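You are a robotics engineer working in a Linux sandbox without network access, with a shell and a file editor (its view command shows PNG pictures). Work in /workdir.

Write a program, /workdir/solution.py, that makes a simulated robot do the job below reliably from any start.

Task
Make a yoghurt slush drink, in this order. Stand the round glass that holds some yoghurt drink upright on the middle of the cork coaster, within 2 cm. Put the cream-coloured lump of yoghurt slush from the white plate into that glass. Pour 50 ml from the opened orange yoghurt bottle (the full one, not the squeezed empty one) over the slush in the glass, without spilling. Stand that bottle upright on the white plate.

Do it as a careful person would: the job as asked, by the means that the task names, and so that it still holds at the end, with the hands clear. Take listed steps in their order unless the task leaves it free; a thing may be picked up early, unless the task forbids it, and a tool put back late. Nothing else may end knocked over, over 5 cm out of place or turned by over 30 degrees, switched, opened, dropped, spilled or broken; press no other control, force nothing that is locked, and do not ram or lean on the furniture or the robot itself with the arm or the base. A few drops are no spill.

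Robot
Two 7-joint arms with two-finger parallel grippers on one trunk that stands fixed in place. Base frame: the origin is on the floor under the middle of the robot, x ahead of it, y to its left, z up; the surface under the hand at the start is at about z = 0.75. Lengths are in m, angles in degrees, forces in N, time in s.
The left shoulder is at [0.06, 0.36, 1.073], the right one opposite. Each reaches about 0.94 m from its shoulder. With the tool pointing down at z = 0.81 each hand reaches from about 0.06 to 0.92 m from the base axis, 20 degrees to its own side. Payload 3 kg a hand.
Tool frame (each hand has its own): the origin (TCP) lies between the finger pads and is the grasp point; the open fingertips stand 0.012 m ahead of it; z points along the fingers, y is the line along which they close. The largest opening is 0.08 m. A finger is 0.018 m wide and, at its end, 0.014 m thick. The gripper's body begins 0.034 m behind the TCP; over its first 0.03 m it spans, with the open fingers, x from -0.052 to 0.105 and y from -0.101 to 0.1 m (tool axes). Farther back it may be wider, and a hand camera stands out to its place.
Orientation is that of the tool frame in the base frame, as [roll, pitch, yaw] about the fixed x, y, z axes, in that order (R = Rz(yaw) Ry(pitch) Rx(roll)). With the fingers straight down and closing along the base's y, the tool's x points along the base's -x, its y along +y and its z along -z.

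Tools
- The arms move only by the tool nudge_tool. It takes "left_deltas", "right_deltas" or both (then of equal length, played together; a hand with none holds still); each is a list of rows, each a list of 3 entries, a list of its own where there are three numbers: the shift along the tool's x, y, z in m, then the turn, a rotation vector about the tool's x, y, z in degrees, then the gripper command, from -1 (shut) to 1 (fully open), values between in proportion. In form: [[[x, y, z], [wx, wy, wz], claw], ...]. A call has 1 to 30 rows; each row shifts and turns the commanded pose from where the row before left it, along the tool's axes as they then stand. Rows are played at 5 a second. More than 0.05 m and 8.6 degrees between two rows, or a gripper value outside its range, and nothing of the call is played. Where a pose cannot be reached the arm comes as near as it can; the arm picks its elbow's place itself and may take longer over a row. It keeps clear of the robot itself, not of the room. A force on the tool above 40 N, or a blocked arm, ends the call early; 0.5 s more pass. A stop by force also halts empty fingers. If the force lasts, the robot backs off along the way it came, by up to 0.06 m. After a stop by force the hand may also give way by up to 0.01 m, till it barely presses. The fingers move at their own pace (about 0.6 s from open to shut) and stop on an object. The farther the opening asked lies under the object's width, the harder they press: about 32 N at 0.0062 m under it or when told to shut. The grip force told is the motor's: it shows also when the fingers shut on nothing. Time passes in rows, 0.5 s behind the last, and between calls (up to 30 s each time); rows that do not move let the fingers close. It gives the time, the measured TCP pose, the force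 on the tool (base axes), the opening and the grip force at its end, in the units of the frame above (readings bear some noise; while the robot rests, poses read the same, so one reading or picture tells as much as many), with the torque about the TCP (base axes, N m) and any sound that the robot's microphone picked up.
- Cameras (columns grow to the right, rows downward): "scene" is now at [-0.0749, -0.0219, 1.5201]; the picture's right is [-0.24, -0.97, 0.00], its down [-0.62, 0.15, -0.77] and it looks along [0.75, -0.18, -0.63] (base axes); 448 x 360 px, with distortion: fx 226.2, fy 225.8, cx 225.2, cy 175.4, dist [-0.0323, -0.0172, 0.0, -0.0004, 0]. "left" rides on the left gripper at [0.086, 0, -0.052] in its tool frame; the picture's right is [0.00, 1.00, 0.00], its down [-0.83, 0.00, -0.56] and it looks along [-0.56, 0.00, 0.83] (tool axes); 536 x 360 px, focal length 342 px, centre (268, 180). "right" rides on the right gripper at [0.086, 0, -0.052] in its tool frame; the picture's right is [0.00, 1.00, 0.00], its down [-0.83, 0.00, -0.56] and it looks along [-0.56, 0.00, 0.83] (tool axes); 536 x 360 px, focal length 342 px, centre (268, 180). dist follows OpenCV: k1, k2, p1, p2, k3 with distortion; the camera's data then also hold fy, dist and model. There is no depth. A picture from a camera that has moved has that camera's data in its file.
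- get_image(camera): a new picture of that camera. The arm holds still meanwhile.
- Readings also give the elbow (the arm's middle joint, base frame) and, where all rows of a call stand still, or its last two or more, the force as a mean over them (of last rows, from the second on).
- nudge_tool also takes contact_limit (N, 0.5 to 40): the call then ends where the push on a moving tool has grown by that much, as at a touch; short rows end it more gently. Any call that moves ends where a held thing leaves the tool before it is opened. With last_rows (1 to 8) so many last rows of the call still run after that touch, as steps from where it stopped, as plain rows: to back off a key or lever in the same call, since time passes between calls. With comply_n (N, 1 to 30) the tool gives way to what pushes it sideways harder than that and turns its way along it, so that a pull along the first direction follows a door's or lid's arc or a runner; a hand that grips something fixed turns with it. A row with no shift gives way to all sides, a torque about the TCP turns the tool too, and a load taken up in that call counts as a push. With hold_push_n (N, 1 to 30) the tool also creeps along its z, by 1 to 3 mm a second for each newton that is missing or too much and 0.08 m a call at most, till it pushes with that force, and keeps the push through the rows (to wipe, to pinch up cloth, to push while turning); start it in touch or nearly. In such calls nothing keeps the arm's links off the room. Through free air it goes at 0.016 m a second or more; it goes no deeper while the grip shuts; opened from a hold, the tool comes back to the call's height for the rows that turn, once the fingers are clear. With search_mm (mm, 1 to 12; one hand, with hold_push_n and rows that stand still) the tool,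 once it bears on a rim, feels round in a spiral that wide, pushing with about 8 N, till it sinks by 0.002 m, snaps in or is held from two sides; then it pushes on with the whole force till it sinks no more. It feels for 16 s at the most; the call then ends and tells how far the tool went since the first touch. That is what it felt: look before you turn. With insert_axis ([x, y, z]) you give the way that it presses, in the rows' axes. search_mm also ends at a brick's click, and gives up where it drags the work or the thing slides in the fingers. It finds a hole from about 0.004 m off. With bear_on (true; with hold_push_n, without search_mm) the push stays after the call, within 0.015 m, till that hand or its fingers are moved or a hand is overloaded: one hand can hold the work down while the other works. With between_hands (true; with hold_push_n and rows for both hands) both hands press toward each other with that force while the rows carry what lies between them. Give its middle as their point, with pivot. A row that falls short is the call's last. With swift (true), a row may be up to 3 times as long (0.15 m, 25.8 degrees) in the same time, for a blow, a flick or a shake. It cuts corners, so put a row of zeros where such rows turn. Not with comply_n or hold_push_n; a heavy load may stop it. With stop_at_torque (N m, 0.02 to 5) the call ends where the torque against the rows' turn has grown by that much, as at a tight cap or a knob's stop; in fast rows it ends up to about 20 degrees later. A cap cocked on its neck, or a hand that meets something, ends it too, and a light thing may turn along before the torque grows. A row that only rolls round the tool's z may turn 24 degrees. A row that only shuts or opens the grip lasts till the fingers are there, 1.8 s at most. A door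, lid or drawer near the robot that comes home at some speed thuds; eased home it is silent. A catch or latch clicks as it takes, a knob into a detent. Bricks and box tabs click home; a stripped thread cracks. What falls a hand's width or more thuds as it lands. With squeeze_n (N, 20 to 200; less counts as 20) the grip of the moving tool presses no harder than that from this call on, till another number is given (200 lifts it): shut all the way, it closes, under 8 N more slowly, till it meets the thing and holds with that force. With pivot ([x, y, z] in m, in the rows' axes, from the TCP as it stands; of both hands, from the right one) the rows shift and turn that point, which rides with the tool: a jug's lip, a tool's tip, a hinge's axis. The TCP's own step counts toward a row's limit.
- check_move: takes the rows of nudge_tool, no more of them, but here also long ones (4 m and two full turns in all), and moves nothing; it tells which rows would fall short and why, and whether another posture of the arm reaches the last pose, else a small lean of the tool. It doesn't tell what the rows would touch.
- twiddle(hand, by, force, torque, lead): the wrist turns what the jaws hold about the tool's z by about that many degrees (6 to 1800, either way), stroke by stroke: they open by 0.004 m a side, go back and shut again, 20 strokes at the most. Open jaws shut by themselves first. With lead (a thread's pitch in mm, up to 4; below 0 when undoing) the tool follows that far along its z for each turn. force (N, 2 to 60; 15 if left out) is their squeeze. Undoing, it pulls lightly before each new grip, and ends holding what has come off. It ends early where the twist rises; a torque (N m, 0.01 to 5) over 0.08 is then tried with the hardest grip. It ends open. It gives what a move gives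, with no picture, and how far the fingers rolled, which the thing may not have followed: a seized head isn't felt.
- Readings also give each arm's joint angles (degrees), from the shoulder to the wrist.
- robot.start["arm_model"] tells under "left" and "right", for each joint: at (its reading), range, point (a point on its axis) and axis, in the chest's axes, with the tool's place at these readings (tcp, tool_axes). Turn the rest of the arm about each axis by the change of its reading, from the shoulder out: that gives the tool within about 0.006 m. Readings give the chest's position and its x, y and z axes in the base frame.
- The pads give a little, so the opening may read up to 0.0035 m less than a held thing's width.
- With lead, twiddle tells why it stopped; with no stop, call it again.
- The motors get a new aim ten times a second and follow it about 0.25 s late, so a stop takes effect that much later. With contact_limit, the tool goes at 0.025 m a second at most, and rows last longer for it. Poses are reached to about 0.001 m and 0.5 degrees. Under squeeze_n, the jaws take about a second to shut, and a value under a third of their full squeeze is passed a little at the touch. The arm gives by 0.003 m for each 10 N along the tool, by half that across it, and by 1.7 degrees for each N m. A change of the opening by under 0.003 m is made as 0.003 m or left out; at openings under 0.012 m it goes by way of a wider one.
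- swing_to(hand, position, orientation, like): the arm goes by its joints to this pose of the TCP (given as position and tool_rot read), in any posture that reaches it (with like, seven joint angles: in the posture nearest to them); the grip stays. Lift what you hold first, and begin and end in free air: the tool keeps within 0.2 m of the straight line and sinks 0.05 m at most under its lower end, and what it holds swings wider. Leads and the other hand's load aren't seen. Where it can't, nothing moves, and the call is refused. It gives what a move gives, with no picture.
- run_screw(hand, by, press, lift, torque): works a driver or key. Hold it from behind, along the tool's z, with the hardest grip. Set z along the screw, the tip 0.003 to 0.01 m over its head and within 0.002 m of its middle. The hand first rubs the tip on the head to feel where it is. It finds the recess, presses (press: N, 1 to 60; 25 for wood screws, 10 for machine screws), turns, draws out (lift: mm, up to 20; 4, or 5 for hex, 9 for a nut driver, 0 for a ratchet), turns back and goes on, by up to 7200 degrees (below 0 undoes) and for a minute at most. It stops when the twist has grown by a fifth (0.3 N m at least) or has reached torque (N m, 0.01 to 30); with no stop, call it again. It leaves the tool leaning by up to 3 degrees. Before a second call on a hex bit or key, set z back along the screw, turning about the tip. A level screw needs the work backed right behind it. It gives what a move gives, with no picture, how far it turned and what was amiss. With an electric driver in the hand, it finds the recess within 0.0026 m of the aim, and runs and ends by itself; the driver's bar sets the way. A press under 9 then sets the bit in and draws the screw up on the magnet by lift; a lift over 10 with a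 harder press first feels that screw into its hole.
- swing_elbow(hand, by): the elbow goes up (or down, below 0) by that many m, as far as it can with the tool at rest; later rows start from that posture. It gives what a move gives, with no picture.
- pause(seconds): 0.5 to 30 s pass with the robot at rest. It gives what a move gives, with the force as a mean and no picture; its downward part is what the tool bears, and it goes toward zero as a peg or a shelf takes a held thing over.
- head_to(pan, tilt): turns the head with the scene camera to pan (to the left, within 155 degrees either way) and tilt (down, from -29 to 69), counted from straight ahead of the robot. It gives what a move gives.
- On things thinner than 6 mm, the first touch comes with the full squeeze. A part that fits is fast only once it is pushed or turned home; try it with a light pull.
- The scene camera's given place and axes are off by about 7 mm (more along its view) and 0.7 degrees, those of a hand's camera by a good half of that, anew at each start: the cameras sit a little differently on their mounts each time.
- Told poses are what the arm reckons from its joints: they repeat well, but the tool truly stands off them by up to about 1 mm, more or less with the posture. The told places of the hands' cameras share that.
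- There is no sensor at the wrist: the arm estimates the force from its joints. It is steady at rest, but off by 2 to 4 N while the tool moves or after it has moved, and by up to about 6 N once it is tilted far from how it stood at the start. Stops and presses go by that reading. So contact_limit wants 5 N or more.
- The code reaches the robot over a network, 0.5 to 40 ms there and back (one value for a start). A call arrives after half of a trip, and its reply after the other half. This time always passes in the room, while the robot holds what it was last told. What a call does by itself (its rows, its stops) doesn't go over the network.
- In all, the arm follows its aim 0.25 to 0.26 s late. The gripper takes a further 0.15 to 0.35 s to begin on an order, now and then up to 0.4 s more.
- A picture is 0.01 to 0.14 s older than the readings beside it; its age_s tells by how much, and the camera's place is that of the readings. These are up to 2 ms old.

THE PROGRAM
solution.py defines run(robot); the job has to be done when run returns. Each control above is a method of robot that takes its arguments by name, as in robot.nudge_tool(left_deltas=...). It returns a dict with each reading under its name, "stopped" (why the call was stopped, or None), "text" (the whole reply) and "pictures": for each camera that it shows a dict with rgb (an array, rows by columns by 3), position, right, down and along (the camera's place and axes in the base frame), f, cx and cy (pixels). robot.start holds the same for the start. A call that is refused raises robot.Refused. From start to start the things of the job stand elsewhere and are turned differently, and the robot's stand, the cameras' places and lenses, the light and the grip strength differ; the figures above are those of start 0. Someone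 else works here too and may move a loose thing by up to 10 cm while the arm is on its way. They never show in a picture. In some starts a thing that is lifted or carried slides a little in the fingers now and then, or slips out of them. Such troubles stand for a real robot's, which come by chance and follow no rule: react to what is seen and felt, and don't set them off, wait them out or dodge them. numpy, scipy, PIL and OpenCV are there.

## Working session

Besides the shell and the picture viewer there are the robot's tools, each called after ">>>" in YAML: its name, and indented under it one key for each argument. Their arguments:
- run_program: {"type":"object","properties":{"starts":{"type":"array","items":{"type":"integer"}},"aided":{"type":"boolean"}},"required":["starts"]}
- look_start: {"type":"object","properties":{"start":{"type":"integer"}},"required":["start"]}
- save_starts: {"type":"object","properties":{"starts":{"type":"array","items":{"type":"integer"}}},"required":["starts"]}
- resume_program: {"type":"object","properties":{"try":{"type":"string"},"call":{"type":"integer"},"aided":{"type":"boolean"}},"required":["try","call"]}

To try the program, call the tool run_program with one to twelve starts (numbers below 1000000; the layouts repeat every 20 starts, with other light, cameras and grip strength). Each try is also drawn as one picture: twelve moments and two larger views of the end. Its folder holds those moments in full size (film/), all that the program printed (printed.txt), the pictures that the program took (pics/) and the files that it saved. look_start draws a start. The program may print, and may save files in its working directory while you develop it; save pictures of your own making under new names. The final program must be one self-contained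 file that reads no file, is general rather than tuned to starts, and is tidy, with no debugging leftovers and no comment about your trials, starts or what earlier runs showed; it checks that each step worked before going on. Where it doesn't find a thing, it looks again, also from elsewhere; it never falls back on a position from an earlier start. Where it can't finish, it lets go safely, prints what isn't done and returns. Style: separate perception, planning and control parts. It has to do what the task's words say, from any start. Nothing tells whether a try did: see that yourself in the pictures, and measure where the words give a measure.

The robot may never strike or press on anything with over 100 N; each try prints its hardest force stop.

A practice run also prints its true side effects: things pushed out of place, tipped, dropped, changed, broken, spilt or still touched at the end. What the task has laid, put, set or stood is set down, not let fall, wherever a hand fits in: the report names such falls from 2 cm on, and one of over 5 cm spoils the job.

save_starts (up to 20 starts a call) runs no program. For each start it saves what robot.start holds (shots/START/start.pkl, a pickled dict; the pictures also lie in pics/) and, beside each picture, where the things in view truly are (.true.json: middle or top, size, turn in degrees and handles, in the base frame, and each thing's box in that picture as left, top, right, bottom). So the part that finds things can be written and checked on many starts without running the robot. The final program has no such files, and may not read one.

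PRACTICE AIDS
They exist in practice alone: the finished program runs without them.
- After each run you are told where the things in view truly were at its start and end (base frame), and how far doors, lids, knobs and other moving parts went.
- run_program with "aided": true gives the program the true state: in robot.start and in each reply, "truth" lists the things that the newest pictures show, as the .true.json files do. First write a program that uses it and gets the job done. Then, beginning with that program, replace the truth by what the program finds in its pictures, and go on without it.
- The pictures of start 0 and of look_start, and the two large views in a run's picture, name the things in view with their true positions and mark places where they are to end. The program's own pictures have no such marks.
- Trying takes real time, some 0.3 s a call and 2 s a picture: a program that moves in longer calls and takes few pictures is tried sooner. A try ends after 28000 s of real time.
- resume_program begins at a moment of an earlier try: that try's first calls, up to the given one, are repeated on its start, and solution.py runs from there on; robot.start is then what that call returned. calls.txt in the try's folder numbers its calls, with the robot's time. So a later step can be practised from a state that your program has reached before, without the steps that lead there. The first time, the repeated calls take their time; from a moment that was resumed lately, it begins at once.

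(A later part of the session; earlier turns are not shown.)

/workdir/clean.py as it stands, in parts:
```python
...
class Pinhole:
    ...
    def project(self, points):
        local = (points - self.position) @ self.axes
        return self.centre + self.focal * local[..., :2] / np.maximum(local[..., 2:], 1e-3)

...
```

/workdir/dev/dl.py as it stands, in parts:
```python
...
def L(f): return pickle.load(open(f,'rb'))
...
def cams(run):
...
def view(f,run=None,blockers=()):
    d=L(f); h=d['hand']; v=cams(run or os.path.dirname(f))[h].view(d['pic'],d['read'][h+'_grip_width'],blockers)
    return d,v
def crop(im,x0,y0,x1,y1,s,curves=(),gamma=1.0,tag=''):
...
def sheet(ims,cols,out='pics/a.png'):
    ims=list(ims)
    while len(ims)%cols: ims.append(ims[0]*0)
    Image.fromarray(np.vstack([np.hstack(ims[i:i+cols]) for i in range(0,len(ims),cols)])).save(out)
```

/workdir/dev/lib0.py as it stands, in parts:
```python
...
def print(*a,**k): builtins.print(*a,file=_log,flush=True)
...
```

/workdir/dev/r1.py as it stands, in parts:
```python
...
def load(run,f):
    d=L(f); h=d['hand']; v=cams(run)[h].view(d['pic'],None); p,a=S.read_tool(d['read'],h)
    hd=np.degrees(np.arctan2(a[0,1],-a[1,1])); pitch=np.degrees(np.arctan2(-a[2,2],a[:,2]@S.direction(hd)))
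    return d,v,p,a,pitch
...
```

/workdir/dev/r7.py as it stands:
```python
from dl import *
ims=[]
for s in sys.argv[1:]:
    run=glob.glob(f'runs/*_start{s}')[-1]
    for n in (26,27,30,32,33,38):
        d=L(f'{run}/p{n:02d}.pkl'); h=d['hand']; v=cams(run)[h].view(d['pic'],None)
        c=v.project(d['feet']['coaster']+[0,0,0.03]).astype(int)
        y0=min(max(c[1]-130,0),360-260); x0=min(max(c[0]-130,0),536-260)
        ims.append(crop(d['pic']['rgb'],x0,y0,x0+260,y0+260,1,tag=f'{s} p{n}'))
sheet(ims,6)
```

View /workdir/pics/a.png

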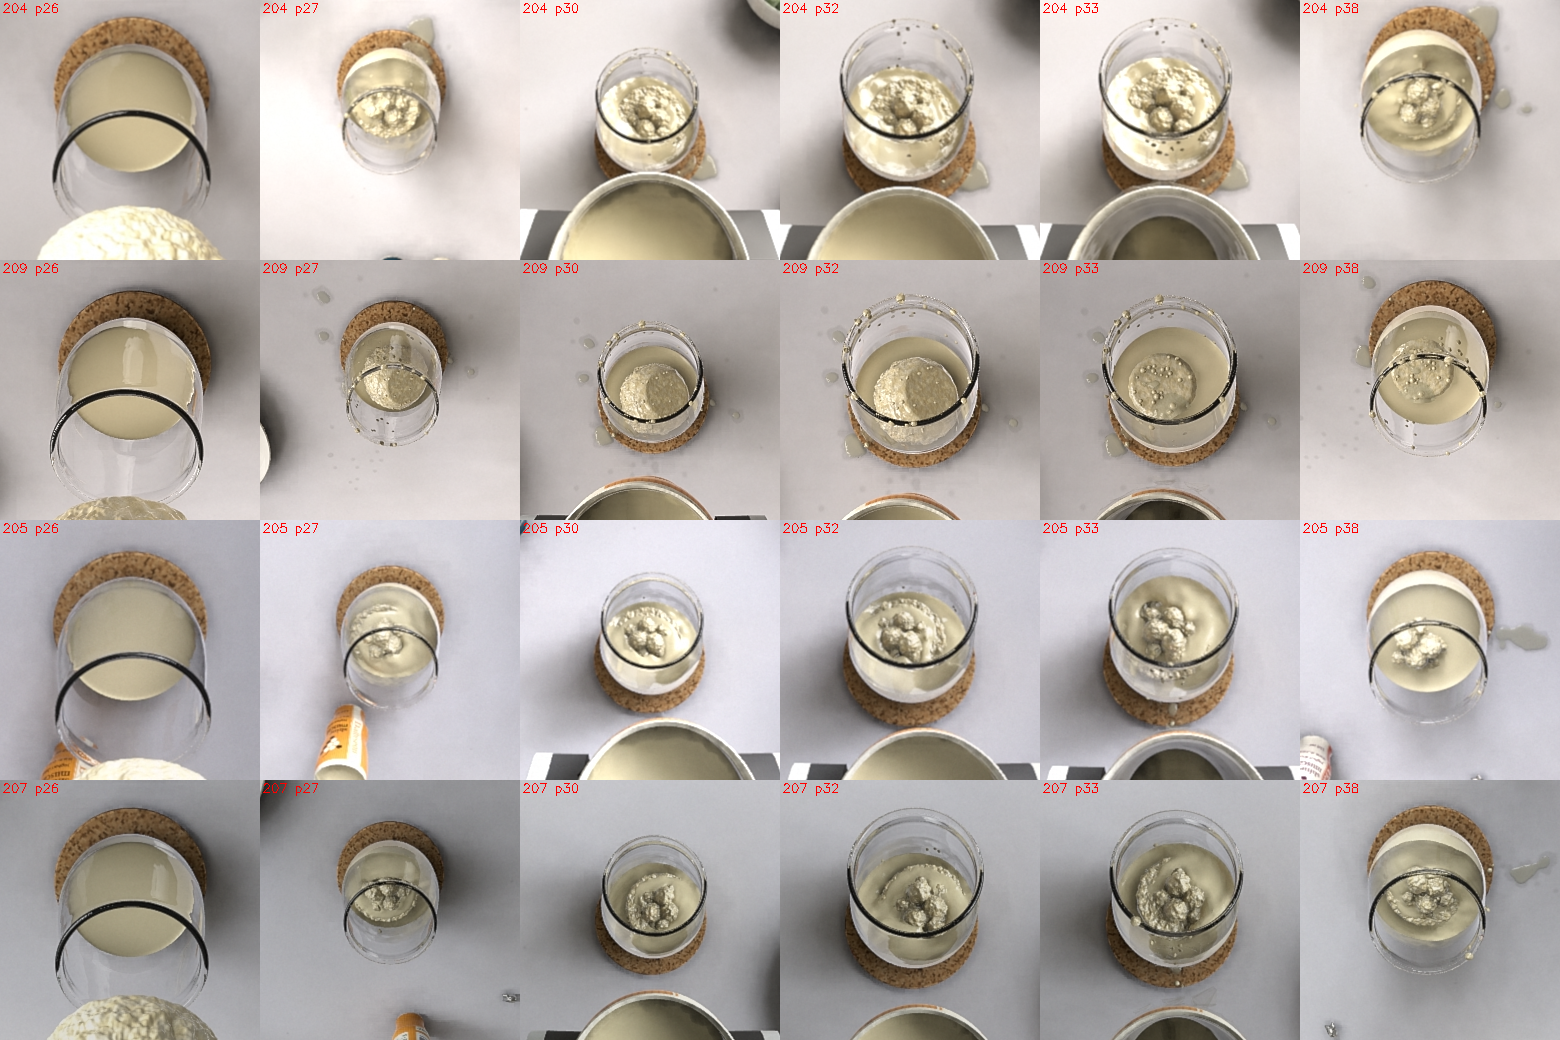

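```bash
cd /workdir; ls runs | tr '\n' ' '; ls dev; grep -il "knob\|crown\|tuft" -r dev runs/*/solution.py | head; cat shots/0/pics/000_scene.true.json | python -c "
import json,sys
d=json.load(sys.stdin); d=d if isinstance(d,list) else d.get('things',d)
for t in d:
    if any(k in t['name'] for k in ('lump','round glass','opened')): print(t)"
for r in runs/00[1-9]_*; do echo "== $r"; head -c 600 $r/printed.txt; done | head -120
```

```text
002_start0 003_start0 004_start0 005_start0 006_start13 006_start17 006_start18 006_start2 006_start3 006_start5 006_start6 006_start9 007_start0 007_start13 007_start22 007_start7 008_start0 008_start13 009_start0 010_start0 010_start13 011_start0 012_start0 013_start0 014_start0 015_start0 016_start0 017_start1 017_start12 017_start16 017_start18 017_start27 017_start4 017_start6 017_start9 018_start16 018_start33 018_start45 018_start58 018_start62 018_start71 019_start16 019_start45 020_start26 020_start29 020_start33 020_start36 021_start26 022_start26 023_start26 024_start26 025_start26 026_start29 027_start29 028_start29 029_start29 030_start26 031_start101 031_start106 031_start109 031_start113 031_start116 031_start118 032_start200 032_start202 032_start203 032_start204 032_start205 032_start206 032_start207 032_start209 after.pkl
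b1.py
b2.py
b3.py
b4.py
b5.py
ba.py
ba2.py
build.sh
cal.pkl
calf.pkl
cam.py
dl.py
ed.py
f1.py
f2.py
f3.py
f4.py
f5.py
g1.py
g2.py
g3.py
g4.py
g5.py
g6.py
h1.py
k1.py
kin.py
l1.py
lib0.py
lt.py
lu.py
m1.py
mont.py
pk.py
pv.py
q1.py
q2.py
q3.py
q4.py
q5.py
r1.py
r2.py
r3.py
r4.py
r5.py
r6.py
r7.py
s3.py
sim.py
solution_keep.py
st1.py
sweep.py
sweep2.py
t1.py
t2.py
t3.py
t4.py
t5.py
t6.py
tr.py
x_c1.py
x_c2.py
x_d1.py
x_d2.py
x_d3.py
x_drop.py
x_e1.py
x_e2.py
x_e3.py
x_e4.py
x_lib.py
x_p1.py
x_p2.py
x_t.py
{'name': 'round glass', 'centre': [0.852, -0.159, 0.796], 'size': [0.081, 0.08, 0.092], 'yaw': -90.0, 'tilt': 0, 'foot_top_z': [0.75, 0.842], 'box': [202, 158, 218, 180]}
{'name': 'lump of yoghurt slush', 'centre': [0.49, -0.23, 0.777], 'size': [0.059, 0.058, 0.042], 'yaw': -90.0, 'tilt': 0, 'foot_top_z': [0.756, 0.798], 'box': [236, 216, 250, 229]}
{'name': 'opened yoghurt bottle', 'centre': [0.754, 0.256, 0.799], 'size': [0.046, 0.046, 0.097], 'yaw': -10.0, 'tilt': 0, 'foot_top_z': [0.75, 0.847], 'box': [116, 184, 131, 204]}
== runs/002_start0
[{'name': 'round glass', 'centre': [0.852, -0.159, 0.796], 'size': [0.081, 0.08, 0.092], 'yaw': -90.0, 'tilt': 0, 'foot_top_z': [0.75, 0.842]}, {'name': 'coaster', 'centre': [0.58, 0.002, 0.753], 'size': [0.1, 0.1, 0.006], 'yaw': 48.0, 'tilt': 0, 'foot_top_z': [0.75, 0.756]}, {'name': 'lump of yoghurt slush', 'centre': [0.49, -0.23, 0.777], 'size': [0.059, 0.058, 0.042], 'yaw': -90.0, 'tilt': 0, 'foot_top_z': [0.756, 0.798]}, {'name': 'opened yoghurt bottle', 'centre': [0.754, 0.256, 0.799], 'size': [0.046, 0.046, 0.097], 'yaw': -10.0, 'tilt': 0, 'foot_top_z': [0.75, 0.847]}, {'name': 'side pl== runs/003_start0
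go left [0.55 0.35 1.15] err [-0.3 -0.1  0.7] 0.14 F [1.7, 0.4, -1.2] T [-0.06, -0.01, 0.15] w 0.0802 t 1.9 [9.0, -12.7, -7.2, 120.8, -1.5, 71.8, 2.4] []
go right [ 0.8216 -0.1644  0.9241] err [-0.2  0.3  0.1] 0.36 F [0.2, -0.3, -0.8] T [-0.02, 0.02, 0.09] w 0.0802 t 4.4 [10.1, 43.5, 5.7, 81.4, -8.2, 37.7, 9.6] []
go right [ 0.852 -0.159  0.829] err [ 0.3 -0.4  0.1] 0.19 F [1.2, -0.6, 1.1] T [0.09, 0.07, 0.14] w 0.0802 t 6.3 [11.2, 59.2, 4.6, 67.9, -8.7, 35.1, 9.4] []
go right [ 0.852 -0.159  0.829] err [ 0.3 -0.2  0. ] 0.4 F [1.3, -1.4, 0.7] T [0.18, -0.03, 0.03] w 0.0714 t 7.6 [11.1, 59.2, 4== runs/004_start0
['stopped', 'text', 'time_s', 'left_position', 'left_tool_rot', 'left_ft_force', 'left_ft_torque', 'left_grip_width', 'left_grasp_force', 'left_joint angles', 'left_elbow', 'right_position', 'right_tool_rot', 'right_ft_force', 'right_ft_torque', 'right_grip_width', 'right_grasp_force', 'right_joint angles', 'right_elbow', 'chest position', 'chest axes', 'head pan, tilt', 'taken', 'truth', 'pictures', 'arm_model']
go right [ 0.5  -0.3   1.05] err [1.  0.1 0.9] 0.24 F [0.6, 0.5, -1.1] T [-0.07, -0.12, -0.09] w 0.0798 t 47.4 [21.8, -16.7, -13.6, 139.4, -4.5, 57.0, 11.2] []
go left [0.5106 0.103  == runs/005_start0
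like [  -5.   12.    9.  124.   43.   53. -120.] 49.936128520833265
swing right [0.6, -0.2362, 0.9498] [-3.5, 12.3, 8.1, 123.9, 43.2, 53.3, -119.8] None 69.8
go right [ 0.6   -0.176  0.865] err [0.6 0.2 0.5] 0.14 F [-0.7, -1.2, 1.2] T [-0.05, -0.21, -0.05] w 0.0798 t 70.9 [0.5, 23.3, 12.3, 122.7, 48.9, 41.2, -123.0] []
go left [ 0.5418 -0.0181  0.9235] err [-0.4 -0.7  0.4] 0.1 F [1.9, 1.5, -3.9] T [-0.16, -0.08, 0.28] w 0.0429 t 72.7 [31.6, 20.5, 12.5, 116.8, -49.6, 45.6, -70.3] []
go left [ 0.5413 -0.0184  0.8864] err [ 0.2  0.5 -0.8] 0.27 F [-0.6, 1.1, -2.5] T [-0.11, -0.12, 0.07] w 0.0429 t== runs/006_start13
both [0.4001, 0.1196, 1.1995] [0.4001, -0.3803, 1.1992] [14.0, -18.1, 14.7, 116.5, 11.3, 94.6, 27.3] [0.9, -29.3, -2.9, 126.5, -1.8, 97.7, -1.7] None
both [0.4004, 0.2708, 1.2] [0.4001, -0.229, 1.2001] [8.3, -27.7, 3.2, 125.2, 4.7, 97.0, 11.0] [6.8, -25.9, 9.3, 123.4, 7.6, 96.8, 15.1] None
both [0.3995, 0.4198, 1.2003] [0.3997, -0.0811, 1.2011] [2.0, -28.9, -8.3, 125.8, -5.2, 97.8, -4.8] [12.1, -14.9, 20.3, 112.8, 12.9, 94.1, 30.6] None
both [0.5208, 0.4198, 1.1999] [0.5202, -0.0795, 1.2007] [2.9, -7.4, -8.8, 105.7, -2.7, 96.6, -5.7] [10.3, 5.1, 19.2, 91.5, 5.9, 96.6, 29.6] None
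both [0.5203, == runs/006_start17
both [0.3997, 0.1199, 1.1995] [0.3995, -0.3799, 1.1994] [22.7, -18.0, 7.3, 117.0, 9.6, 93.7, 28.9] [-2.3, -29.4, -0.5, 126.6, -0.7, 97.7, -2.8] None
both [0.4008, 0.2683, 1.2017] [0.4001, -0.2306, 1.1999] [16.3, -27.1, -2.6, 124.5, 2.3, 97.5, 14.1] [3.7, -26.3, 11.4, 123.6, 8.4, 96.9, 13.4] None
both [0.3995, 0.4209, 1.1994] [0.4, -0.0796, 1.1995] [10.9, -29.6, -15.1, 125.7, -7.9, 98.5, -1.4] [8.9, -15.1, 23.1, 112.9, 13.3, 94.1, 30.1] None
both [0.5184, 0.4209, 1.2005] [0.5191, -0.0802, 1.2016] [11.8, -8.4, -17.1, 106.3, -3.8, 96.4, -4.8] [7.4, 5.0, 22.4, 91.7, 5.4, 96.8, 29.9] None
both [0.5== runs/006_start18
both [0.3998, 0.1193, 1.2002] [0.3996, -0.38, 1.1996] [15.2, -18.1, 13.8, 116.5, 11.1, 94.5, 27.3] [4.3, -29.5, -5.5, 126.5, -2.9, 97.7, -0.2] None
both [0.3996, 0.2708, 1.1998] [0.4008, -0.23, 1.2002] [9.3, -27.7, 2.5, 125.3, 4.3, 97.0, 11.3] [10.2, -25.7, 6.4, 123.4, 6.8, 96.6, 15.4] None
both [0.3994, 0.4193, 1.2002] [0.4, -0.0807, 1.2008] [2.9, -29.0, -9.0, 125.9, -5.4, 97.8, -4.5] [15.4, -14.4, 17.5, 112.7, 12.1, 94.1, 31.4] None
both [0.5201, 0.4205, 1.2003] [0.5202, -0.0799, 1.2002] [3.7, -7.7, -9.7, 106.0, -2.7, 96.5, -5.3] [13.3, 5.0, 16.0, 91.6, 6.0, 96.7, 29.5] None
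both [0.5198, 0.== runs/006_start2
both [0.4003, 0.1207, 1.1993] [0.4001, -0.38, 1.1997] [23.8, -17.9, 6.4, 116.9, 9.2, 93.8, 29.0] [-1.0, -29.3, -1.6, 126.5, -1.2, 97.8, -2.4] None
both [0.3994, 0.2694, 1.2005] [0.3999, -0.2302, 1.1993] [17.2, -27.7, -3.5, 125.2, 2.2, 97.0, 14.5] [5.1, -26.0, 10.5, 123.5, 8.0, 96.9, 14.0] None
both [0.4007, 0.4189, 1.2005] [0.4006, -0.08, 1.1998] [12.0, -29.7, -15.8, 125.5, -8.1, 98.4, -0.7] [10.3, -15.2, 21.9, 113.2, 13.2, 93.5, 30.4] None
both [0.5179, 0.4203, 1.2004] [0.5187, -0.0798, 1.2001] [13.0, -8.1, -18.1, 106.0, -4.0, 97.0, -4.8] [8.6, 4.9, 21.0, 91.9, 5.7, 96.6, 29.7] None
both [0.5== runs/006_start3
both [0.4006, 0.1197, 1.1999] [0.3997, -0.3799, 1.1997] [24.5, -18.0, 5.8, 117.0, 9.0, 93.4, 29.5] [-2.4, -29.6, -0.5, 126.9, -0.8, 97.3, -2.9] None
both [0.3994, 0.2704, 1.2004] [0.4004, -0.2296, 1.1999] [18.0, -27.5, -4.2, 125.0, 1.9, 97.3, 14.4] [3.8, -25.9, 11.6, 123.2, 8.4, 97.2, 13.6] None
both [0.4, 0.4193, 1.1996] [0.4014, -0.0809, 1.1991] [12.7, -30.1, -16.4, 125.8, -8.3, 98.2, -0.8] [8.8, -14.9, 22.9, 112.8, 13.6, 94.2, 29.9] None
both [0.5195, 0.4211, 1.1996] [0.5187, -0.0791, 1.2017] [13.6, -8.1, -18.8, 106.1, -3.9, 96.6, -4.4] [7.5, 4.8, 22.3, 91.8, 5.6, 96.6, 30.0] None
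both [0.5== runs/006_start5
both [0.4004, 0.1197, 1.2] [0.3993, -0.3798, 1.1997] [18.1, -18.1, 11.2, 116.8, 10.6, 94.0, 28.1] [0.1, -29.5, -2.3, 126.7, -1.6, 97.7, -1.9] None
both [0.4002, 0.2687, 1.2007] [0.401, -0.2319, 1.2002] [12.2, -27.4, 0.7, 124.9, 3.5, 97.1, 12.4] [5.9, -26.1, 9.5, 123.6, 7.8, 96.7, 14.2] None
both [0.3997, 0.4203, 1.1991] [0.3996, -0.079, 1.1995] [5.5, -29.2, -10.9, 126.0, -6.3, 97.8, -3.3] [11.4, -14.8, 21.1, 112.9, 12.9, 94.1, 30.5] None
both [0.5194, 0.4216, 1.2007] [0.5194, -0.0795, 1.2008] [6.3, -7.9, -12.0, 106.0, -3.2, 96.6, -5.3] [9.6, 5.0, 20.0, 91.6, 5.6, 96.8, 29.7] None
both [0.5209,== runs/006_start6
both [0.3995, 0.1198, 1.1997] [0.3995, -0.38, 1.1999] [17.1, -18.2, 12.1, 116.9, 10.8, 94.2, 27.9] [1.4, -29.3, -3.3, 126.4, -2.0, 97.9, -1.2] None
both [0.4008, 0.2698, 1.2004] [0.4003, -0.2298, 1.1999] [11.2, -27.5, 1.3, 125.1, 3.6, 96.9, 11.9] [7.4, -25.8, 8.7, 123.4, 7.5, 96.9, 14.7] None
both [0.3997, 0.4195, 1.1997] [0.3994, -0.0799, 1.1999] [4.6, -28.9, -10.3, 125.7, -5.9, 98.2, -3.8] [12.7, -14.9, 20.0, 113.0, 12.4, 93.8, 30.7] None
both [0.5195, 0.4211, 1.2003] [0.5198, -0.0812, 1.2008] [5.4, -7.7, -11.2, 106.0, -3.1, 96.6, -5.5] [10.5, 4.8, 18.6, 91.9, 6.3, 96.5, 29.3] None
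both [0.5== runs/006_start9
both [0.3997, 0.1202, 1.1994] [0.3998, -0.3794, 1.2005] [13.8, -18.4, 14.9, 116.8, 11.4, 94.3, 26.8] [1.7, -29.5, -3.6, 126.5, -1.9, 97.8, -1.3] None
both [0.3994, 0.2686, 1.1998] [0.4006, -0.2319, 1.1991] [8.2, -27.7, 3.8, 125.3, 4.8, 97.1, 11.5] [7.6, -26.0, 8.2, 123.7, 7.3, 96.6, 14.5] None
both [0.3994, 0.4204, 1.2006] [0.4001, -0.0792, 1.1987] [1.8, -28.9, -8.1, 125.8, -5.2, 97.9, -4.7] [13.0, -14.6, 19.7, 112.9, 12.5, 93.9, 31.0] None
both [0.5194, 0.42, 1.2012] [0.5199, -0.0797, 1.2008] [2.6, -7.7, -8.5, 105.8, -2.9, 96.8, -6.0] [11.0, 4.9, 18.4, 91.7, 6.2, 96.5, 29.8] None
both [0.5219== runs/007_start0
== runs/007_start13
== runs/007_start22
== runs/007_start7
== runs/008_start0
Stopped: no clear way was found to work with the opened bottle.
Not done: pour 50 ml (0 ml were measured); stand the bottle on the plate.
== runs/008_start13
Stopped: no clear way was found to work with the opened bottle.
Not done: pour 50 ml (0 ml were measured); stand the bottle on the plate.
== runs/009_start0
```

```bash
cd /workdir; cat > dev/r8.py <<'E'
from dl import *
ims=[]
for run in sorted(glob.glob(sys.argv[1])):
    f=sorted(glob.glob(run+'/p[0-9][0-9].pkl'))[-1]
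    d=L(f); h=d['hand']; v=cams(run)[h].view(d['pic'],None)
    c=v.project(d['feet']['coaster']+[0,0,0.0]).astype(int)
    y0=min(max(c[1]-130,0),360-260); x0=min(max(c[0]-150,0),536-300)
    ims.append(crop(d['pic']['rgb'],x0,y0,x0+300,y0+260,1,tag=f'{run[-3:]} {f[-7:-4]}'))
sheet(ims,5)
E
python dev/r8.py 'runs/03[12]_start*'
```

```text
(no output)
```

View /workdir/pics/a.png

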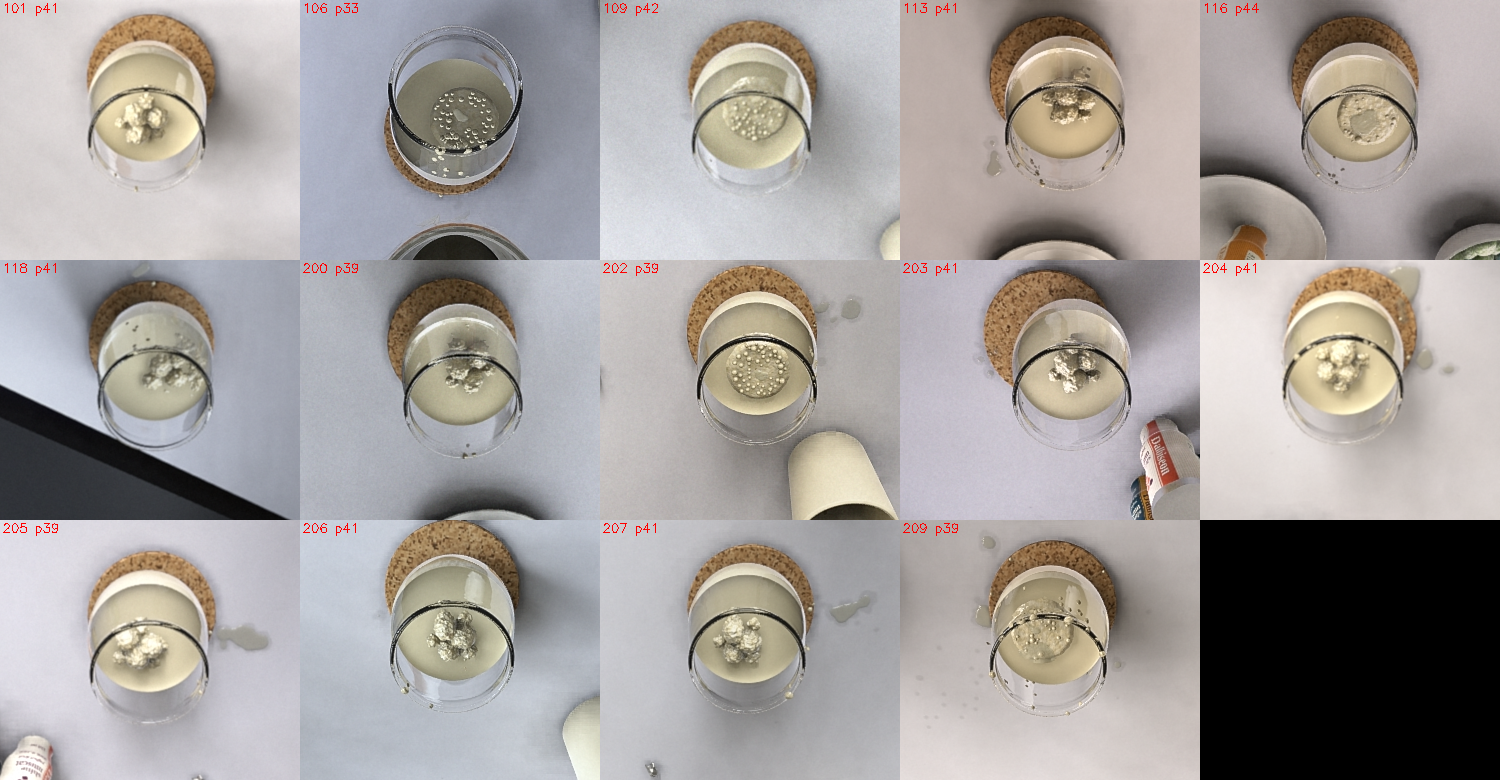

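```bash
cd /workdir; head -c 1500 dev/x_drop.py; echo ......; head -c 900 dev/x_d1.py; echo ......;  head -c 900 dev/x_d2.py; echo .....; head -c 900 dev/x_d3.py; echo ....; cat dev/x_lib.py; grep -n -i "lump" runs/00[345]_start0/solution.py | head -30; cat dev/build.sh
```

```text
def run(robot):
    body = Body(robot); arm = Arm(body, 'right'); arm.claw = -1.0
    def tell(tag):
        r = robot.get_image(camera='scene')
        t = {x['name']: x for x in r['truth']}
        _log(tag, body.reading['time_s'], body.reading['right_position'], body.reading['right_grip_width'], *[(t[k]['centre'], t[k]['tilt']) for k in ('round glass', 'lump of yoghurt slush') if k in t], [v for k, v in body.reading.items() if 'sound' in k or 'heard' in k])
    tell('start')
    arm.claw = 1.0
    for i in range(5):
        t=_time.time()
        body.nudge('right', [[[0,0,0],[0,0,0],1.0]]); tell('open'); _log(_time.time()-t)
    arm.go(raised(arm.pose,0.03),BRISK); tell('up')
......

def tell(robot, body, tag, hand='right', save=False):
    t0=_time.time()
    r = robot.get_image(camera=hand)
    t = {x['name']: x for x in r['truth']}
    _log(tag, r.get('time_s', body.reading['time_s']), body.reading[hand+'_grip_width'], *[(t[k]['centre'], t[k]['yaw'], t[k]['tilt']) for k in ('round glass', 'lump of yoghurt slush') if k in t], f'{_time.time()-t0:.1f}', [v for k, v in body.reading.items() if 'sound' in k or 'heard' in k])
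    if save: cv2.imwrite(f'v_{tag}.png', r['pictures'][hand]['rgb'][..., ::-1])

def run(robot):
    body = Body(robot); arm = Arm(body, 'right'); arm.claw = -1.0
    tell(robot, body, 'start', save=True)
    arm.claw = 1.0
    body.nudge('right', [[[0,0,0],[0,0,0],1.0]])
    for i in range(10):
        tell(robot, body, f'a{i}', save=True); _time.sleep(0.08)
    arm.go(raised(arm.pose,0.08),BRISK)
    body.pause(2)
    for i in range(24):
        ......

def tell(robot, body, tag, hand='right', save=False):
    r = robot.get_image(camera=hand)
    t = {x['name']: x for x in r['truth']}
    _log(tag, body.reading[hand+'_grip_width'], body.reading[hand+'_ft_force'], *[(t[k]['centre'], t[k]['yaw'], t[k]['tilt']) for k in ('lump of yoghurt slush',) if k in t])
    if save: cv2.imwrite(f'v_{tag}.png', r['pictures'][hand]['rgb'][..., ::-1])
    return t['lump of yoghurt slush']

def run(robot):
    body = Body(robot); arm = Arm(body, 'right'); h0 = arm.pose[3]
    for dh, z in ((0, 0.050), (0, 0.046), (-60, 0.046), (60, 0.046), (0, 0.042), (-60, 0.042), (0, 0.038), (-60, 0.038), (0, 0.034)):
        c = tell(robot, body, f'before{dh}_{z}')['centre']
        p = np.r_[c[:2], 0.756 + z, h0 + dh, 90]
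        arm.go([raised(p, 0.03), p], BRISK)
        arm.close(20); tell(robot, body, f'shut{dh}_{z}', save=True)
        try:
            arm.go(ra.....

def state(robot, hand='right'):
    r = robot.get_image(camera=hand)
    t = {x['name']: x for x in r['truth']}
    return t.get('round glass'), t.get('lump of yoghurt slush')

def run(robot):
    rng = np.random.default_rng()
    body = Body(robot); arm = Arm(body, 'right'); arm.claw = -1.0
    g, l = state(robot)
    off = (np.array(l['centre']) - g['centre']) * [1, 1, 0]
    d = np.r_[rng.uniform(-0.001, 0.001, 2), 0]
    arm._play(np.array([arm.pose + np.r_[d - off, 0, 0]] * 3))
    g, l = state(robot)
    a = arm.tool()[1]
    arm.open()
    body.pause(5.0)
    ss = []
    for i in range(3):
        ss.append(state(robot)); _time.sleep(0.06)
    cs = np.array([s[1]['centre'] for s in ss])
    print('RESULT d', (d @ a * 1e3).round(1)[:2], 'off', ((np.array(l['centre']) - g['centre']) @ a * 1e3).round()[:2], 'tilt', l['tilt'], 'kick', ((np.array(ss[0][0]['centre']) - g['centre']) @ a....

class X:
    def __init__(s, robot):
        s.robot = robot; s.body = Body(robot); s.L = Arm(s.body, 'left'); s.R = Arm(s.body, 'right'); s.n = 0
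        for a in (s.L, s.R):
            if a.opening < 0.07: a.claw = -1.0
    def pic(s, hand, tag):
        r = s.robot.get_image(camera=hand); s.n += 1
        _T.update({t['name']: t for t in r.get('truth', [])})
        _pk.dump(dict(pic=r['pictures'][hand], hand=hand, truth=dict(_T), read={k: v for k, v in s.body.reading.items() if k not in ('pictures', 'truth', 'arm_model')}), open(f'p{s.n:02d}_{hand[0]}{tag}.pkl', 'wb'))
        t = _T.get('opened yoghurt bottle'); _log('pic', s.n, tag, s.body.reading['time_s'], t and (t['centre'], t['tilt']), _time.strftime('%H:%M:%S'))
    def both(s, tag):
        s.pic('right', tag); s.pic('left', tag)

def pp(glass, mouth, heading, pitch, tilt, inset=0.018, t0=18, room=0.006):
    angle = np.radians(max(tilt, 1))
    height = min(0.105, (inset * np.cos(angle) + room) / np.sin(angle))
    back = GLASS.profile[-1][0] - np.interp(tilt, [0, t0], [-0.03, inset])
    lip = glass + (GLASS.height + height) * UP - back * direction(heading)
    pose = np.r_[np.zeros(3), heading, pitch + tilt]
    pose[:3] = lip - BOTTLE.radius * direction(heading, tilt) - tool_axes(pose) @ mouth
    return pose
runs/003_start0/solution.py:95:    g=np.array(T['round glass']['centre']); l=np.array(T['lump of yoghurt slush']['centre']); b=np.array(T['opened yoghurt bottle']['centre']); co=np.array(T['coaster']['centre'])
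runs/003_start0/solution.py:116:    c.pic('right'); tr(c.last,'lump')
runs/003_start0/solution.py:117:    extra(c.go('right',lp+[0,0,0.12],DOWN,step=0.015)); c.pic('right');  tr(robot.get_image(camera='right'),'lump')
runs/003_start0/solution.py:119:    extra(c.go('right',[co[0],co[1],0.863],DOWN,step=0.003,contact_limit=5)); c.pic('right'); c.pic('left'); tr(robot.get_image(camera='left'),'lump','round')
runs/003_start0/solution.py:120:    extra(c.go('right',c.pose('right')[0],DOWN,claw=1)); c.pic('left'); tr(robot.get_image(camera='left'),'lump','round')
runs/003_start0/solution.py:121:    extra(c.go('right',[co[0],co[1],0.98],DOWN,step=0.02)); c.pic('right'); c.pic('left');tr(robot.get_image(camera='left'),'lump','round')
#!/bin/bash
cd /workdir
cat src/a_head.py src/b_perception.py src/c_planning.py src/d_control.py src/e_job.py > clean.py
if [ "$1" = clean ]; then cp clean.py solution.py; else cat clean.py src/z_dev.py $1 > solution.py; fi
python -m py_compile solution.py && wc -l solution.py
```

```bash
cd /workdir; cat > dev/r9.py <<'E'
from dl import *
ims=[]
for run in sorted(glob.glob('runs/032_start*'))[:4]:
  for n in (23,24):
    d=L(f'{run}/p{n}.pkl'); h=d['hand']; v=cams(run)[h].view(d['pic'],None)
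    f=d['feet']['lump of slush']
    c=v.project(f+[0,0,0.025]).astype(int); r=50 if n==23 else 100
    y0=min(max(c[1]-r,0),360-2*r); x0=min(max(c[0]-r,0),536-2*r)
    ims.append(crop(d['pic']['rgb'],x0,y0,x0+2*r,y0+2*r,200//r,tag=f'{run[-3:]} {n}'))
sheet(ims,4)
E
python dev/r9.py
```

```text
(no output)
```

View /workdir/pics/a.png

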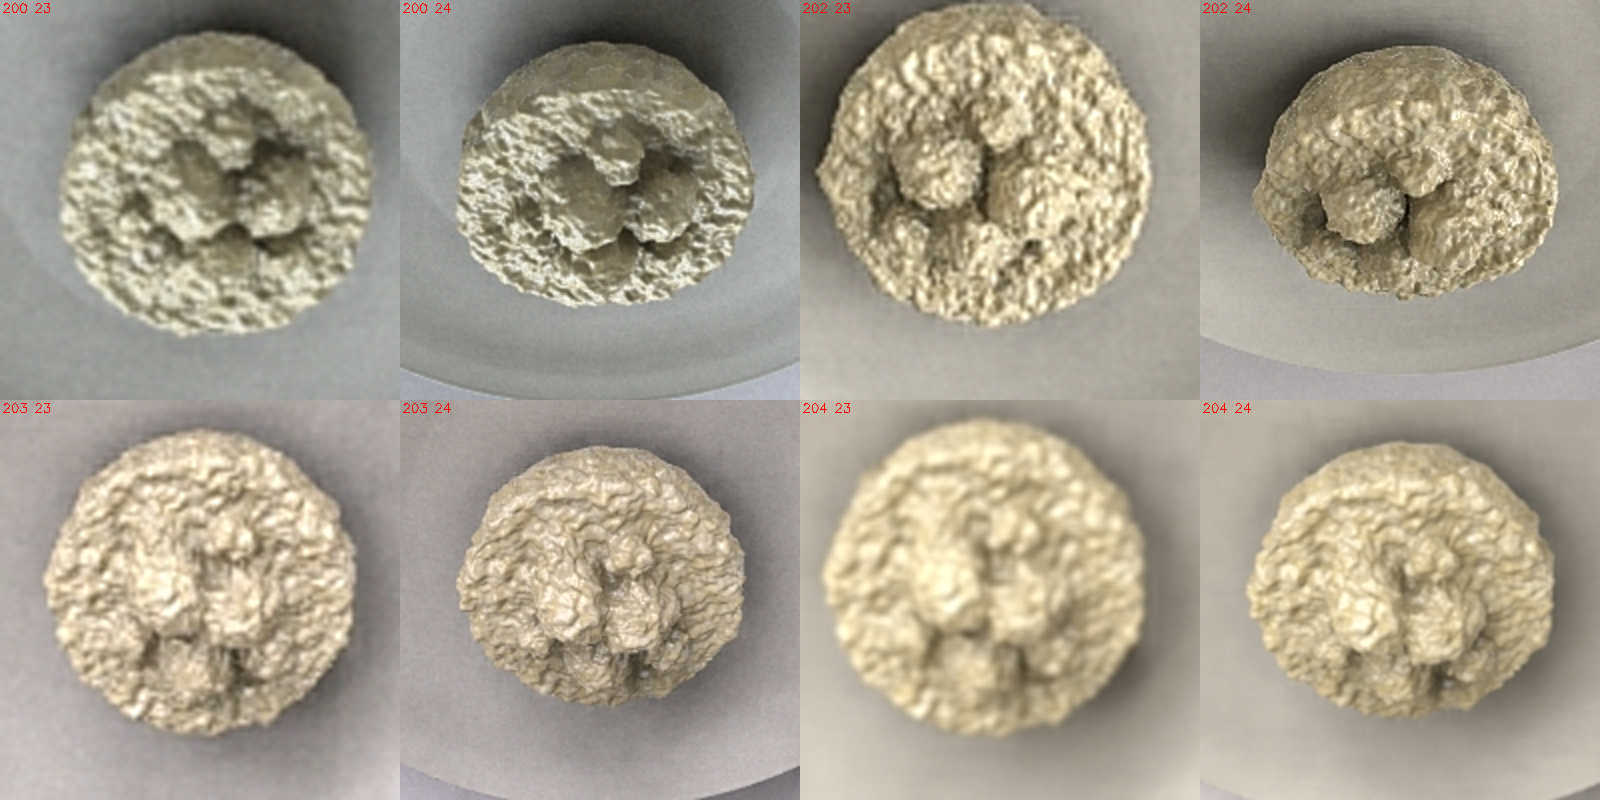

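```bash
cd /workdir; grep -l "shut0_0.05" runs/*/log.txt | while read f; do echo $f; grep -v "^    t" $f | cut -c1-170; done
```

```text
runs/022_start26/log.txt
before0_0.05 0.0799 [1.0, -2.6, 2.9] ([0.44, -0.18, 0.777], -90.0, 0)
shut0_0.05 0.0 [-0.5, -1.3, 10.3] ([0.452, -0.168, 0.777], -64.0, 0)
lift0_0.05 0.0 [0.6, -1.8, -0.3] ([0.45, -0.17, 0.777], -64.0, 0)
before0_0.046 0.0796 [-0.2, -0.8, 0.8] ([0.467, -0.153, 0.777], -59.0, 0)
shut0_0.046 0.0 [-2.0, -2.5, 18.2] ([0.466, -0.15, 0.777], -72.0, 0)
lift0_0.046 0.0 [-0.6, -2.1, 9.8] ([0.466, -0.15, 0.777], -72.0, 0)
before-60_0.046 0.0799 [-0.3, -0.1, 0.1] ([0.463, -0.154, 0.777], -72.0, 0)
shut-60_0.046 0.0 [0.5, -0.8, 1.2] ([0.469, -0.152, 0.777], -132.0, 0)
lift-60_0.046 0.0 [1.3, -1.0, -0.6] ([0.469, -0.152, 0.777], -132.0, 0)
before60_0.046 0.0796 [1.7, -2.1, 0.0] ([0.47, -0.153, 0.777], -130.0, 0)
shut60_0.046 0.0 [0.6, -0.7, 1.5] ([0.46, -0.159, 0.777], 138.0, 0)
lift60_0.046 0.0 [0.4, -0.5, 0.9] ([0.459, -0.159, 0.777], 138.0, 0)
before0_0.042 0.0799 [0.3, -0.9, 0.7] ([0.463, -0.169, 0.777], 135.0, 0)
shut0_0.042 0.0 [1.0, -0.9, 1.1] ([0.462, -0.173, 0.777], 105.0, 0)
lift0_0.042 0.0 [0.2, 0.0, 4.3] ([0.462, -0.173, 0.777], 105.0, 0)
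before-60_0.042 0.0799 [0.5, -0.4, -0.2] ([0.463, -0.172, 0.777], 105.0, 0)
shut-60_0.042 0.0 [1.9, -1.2, 1.2] ([0.459, -0.181, 0.777], 45.0, 0)
lift-60_0.042 0.0 [1.9, -1.6, 4.2] ([0.458, -0.181, 0.777], 45.0, 0)
before0_0.038 0.0799 [0.9, -0.7, 0.6] ([0.458, -0.181, 0.777], 45.0, 0)
shut0_0.038 0.0562 [-0.1, -1.8, 2.4] ([0.455, -0.178, 0.777], 36.0, 0)
the right arm did not get through a move (stopped in row 3 (right hand): the held thing left the tool; the commanded pose is now the measured one)
before-60_0.038 0.0799 [2.5, -2.2, -0.2] ([0.425, -0.209, 0.777], 37.0, 0)
shut-60_0.038 0.0558 [-0.3, -0.4, 3.2] ([0.425, -0.209, 0.778], 36.0, 2)
the right arm did not get through a move (stopped in row 3 (right hand): the held thing left the tool; the commanded pose is now the measured one)
before0_0.034 0.0799 [1.3, -1.0, 0.5] ([0.429, -0.203, 0.777], 47.0, 0)
shut0_0.034 0.0569 [1.2, -1.4, 1.9] ([0.429, -0.204, 0.777], 47.0, 0)
lift0_0.034 0.0 [1.5, -0.8, 1.1] ([0.426, -0.21, 0.777], 41.0, 0)
the right arm did not get through a move (stopped in row 1 (right hand): the held thing left the tool; the commanded pose is now the measured one)
```

```bash
cd /workdir; cat dev/x_p1.py dev/x_p2.py | cut -c1-200; grep -n "" runs/032_start202/calls.txt | sed -n '96,112p'; grep -v "plans " runs/032_start202/log.txt | cut -c1-150 | sed -n '58,90p'
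```

```text
def run(robot):
    x = X(robot); g = np.array([0.578, 0.002, 0.756]); m = nominal_mouth(46)
    x.R.pose[3] %= 360
    x.R.go([[0.56, -0.3, 1.1, 275, 110], [0.56, -0.17, 0.95, 280, 125], [0.56, -0.16, 0.895, 280, 128]], BRISK)
    P = lambda a: pp(g, m, 15, 46, a, 0.018, 18, 0.002)
    x.L.sweep([P(a) for a in np.linspace(4, 20, 6)], GENTLE); x.both('20')
    x.L._play(np.array([P(a) for a in np.linspace(20, 44, 9)[1:]])); x.both('44')
    x.L._play(np.array([P(a) for a in np.linspace(44, 63, 9)[1:]]))
    x.body.pause(2.0); x.both('63b')
    x.L.sweep([P(a) for a in np.linspace(63, 0, 30)], GENTLE); x.both('0b')

def run(robot):
    x = X(robot); g = np.array([0.47, -0.02, 0.73]); m = nominal_mouth(46)
    P = lambda a: pp(g, m, 15, 46, a, 0.018, 18, 0.002)
    x.L.go(P(0), GENTLE); x.body.pause(1.0); x.pic('left', '0')
    for top in TOPS:
        x.L.sweep([P(a) for a in np.linspace(4, 20, 6)], GENTLE)
        x.L._play(np.array([P(a) for a in np.linspace(20, top, int((top - 20) / 3) + 2)[1:]]))
        x.body.pause(2.5); x.pic('left', f't{top}')
        x.L.sweep([P(a) for a in np.linspace(top, 0, 30)], GENTLE); x.body.pause(1.5); x.pic('left', f'u{top}')
96:96 154.5 s nudge_tool
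97:97 155.6 s nudge_tool
98:98 155.7 s get_image
99:99 157.2 s nudge_tool
100:100 159.7 s pause
101:101 159.7 s get_image
102:102 160.7 s get_image
103:103 162.7 s nudge_tool
104:104 167.8 s nudge_tool
105:105 170.8 s pause
106:106 174.9 s nudge_tool
107:107 177.4 s pause
108:108 177.4 s get_image
109:109 179.8 s check_move
110:110 185.1 s nudge_tool
111:111 185.1 s get_image
112:112 186.4 s nudge_tool
    t117.7 r n6 [0.5665, 0.0906, 0.913] w 0.0568 F [-1.6, -1.8, 1.3] q [19, 39, 27, 90, -13, 62, -132] 
  p26 spot glass 0.012 (1.0, array([0.566, 0.09 , 0.756]), '')
    t123.5 r n26 [0.5669, 0.0897, 0.863] w 0.0568 F [-1.6, 1.1, 0.3] q [21, 43, 24, 90, -13, 57, -132] 
    t125.0 r n3 [0.5669, 0.0897, 0.863] w 0.0798 F [-1.6, 1.0, 1.0] q [21, 43, 24, 90, -13, 57, -132] 
    t127.1 r n3 [0.5663, 0.0904, 0.893] w 0.0798 F [-1.2, -0.1, -1.6] q [20, 40, 25, 90, -12, 59, -132] 
    t128.4 r n4 [0.5686, 0.0899, 0.9733] w 0.0798 F [-1.4, 0.4, -2.8] q [19, 34, 27, 87, -10, 68, -133] 
PLAN right (0.01, [[360.0, 90.0]], 'z', array([0.973, 1.008, 1.008])) 03:17:27
    t129.6 r n3 [0.5936, 0.0908, 1.0068] w 0.0798 F [-2.3, -0.3, -1.5] q [20, 32, 25, 85, -14, 66, -132] 
  p27 spot glass 0.015 (1.0, array([0.563, 0.094, 0.756]), '')
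MEASURE p27 shows_slush True
PLAN right (1.31, [[345.0, 38.0], [360.0, 38.0], [285.0, 38.0]], 'z', array([1.008, 0.967, 0.967])) 03:17:41
    t138.0 r n11 [0.5995, -0.0582, 0.9673] w 0.0798 F [-1.4, -0.7, 1.4] q [32, 13, 3, 125, -88, 37, -58] 
  p28 spot opened bottle 0.015 (1.0, array([ 0.708, -0.085,  0.75 ]), '')
    t139.7 r n5 [0.6848, -0.0794, 0.8785] w 0.0798 F [-3.0, -0.7, -0.4] q [28, 32, -1, 109, -97, 32, -52] 
  p29 spot opened bottle 0.012 (0.78, array([ 0.707, -0.085,  0.75 ]), '')
    t143.3 r n15 [0.7078, -0.0836, 0.8296] w 0.0798 F [-2.1, 0.4, 1.7] q [27, 40, -2, 103, -101, 31, -48] 
    t145.8 r n3 [0.7076, -0.0841, 0.8291] w 0.0424 F [-1.4, -1.2, -0.4] q [27, 40, -2, 103, -101, 31, -48] 
    t148.3 r n5 [0.7077, -0.0843, 0.8682] w 0.0424 F [-1.2, -0.8, -1.8] q [27, 36, -1, 105, -98, 30, -53] 
PLAN right (1.05, [[360.0, 38.0], [270.0, 38.0]], 'z', array([0.97 , 0.97 , 0.954])) 03:18:11
    t150.6 r n8 [0.7076, -0.0846, 0.9696] w 0.0424 F [-2.2, -0.2, -3.2] q [25, 24, 0, 109, -86, 31, -67] 
    t154.5 r n17 [0.4751, 0.0943, 0.9692] w 0.0424 F [-0.8, -2.1, -0.8] q [41, 14, 13, 124, -86, 43, -58] 
    t155.6 r n3 [0.4757, 0.0942, 0.9544] w 0.0424 F [0.0, 1.5, -0.2] q [41, 15, 13, 124, -88, 42, -56] 
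  p30 spot glass 0.015 (1.0, array([0.565, 0.094, 0.756]), '')
    t157.2 r n5 [0.4764, 0.0937, 0.9032] w 0.0424 F [0.1, -1.2, 0.4] q [42, 22, 12, 123, -94, 42, -48] 
MEASURE p31 find_mouth [0.478 0.095 0.921]
MEASURE p31 mouth [ 0.139 -0.994  1.801] 1.0s
  p32 spot glass 0.012 (1.0, array([0.565, 0.094, 0.756]), '')
    t162.7 r n6 [0.5206, 0.0931, 0.9004] w 0.0424 F [-1.1, -1.3, -1.4] q [32, 25, 15, 116, -68, 32, -78] 
    t167.8 r n23 [0.5213, 0.0933, 0.8738] w 0.0424 F [-0.1, 0.0, -2.3] q [12, 43, 36, 94, -16, 62, -128] 
    t174.9 r n18 [0.4756, 0.0928, 0.9055] w 0.0424 F [-0.5, 0.7, -1.7] q [45, 21, 9, 123, -93, 42, -48] 
MEASURE p33 find_level 0.049
PLAN right (0.23, [[270.0, 38.0]], 'z', array([0.905, 0.899, 0.899])) 03:21:20
    t185.1 r n24 [0.4373, -0.2335, 0.8994] w 0.0424 F [-2.2, 1.1, 0.7] q [34, 11, 2, 137, -42, 74, -27] 
```

```bash
cd /workdir; python dev/r7.py 202 113 118 206
```

```text
(no output)
```

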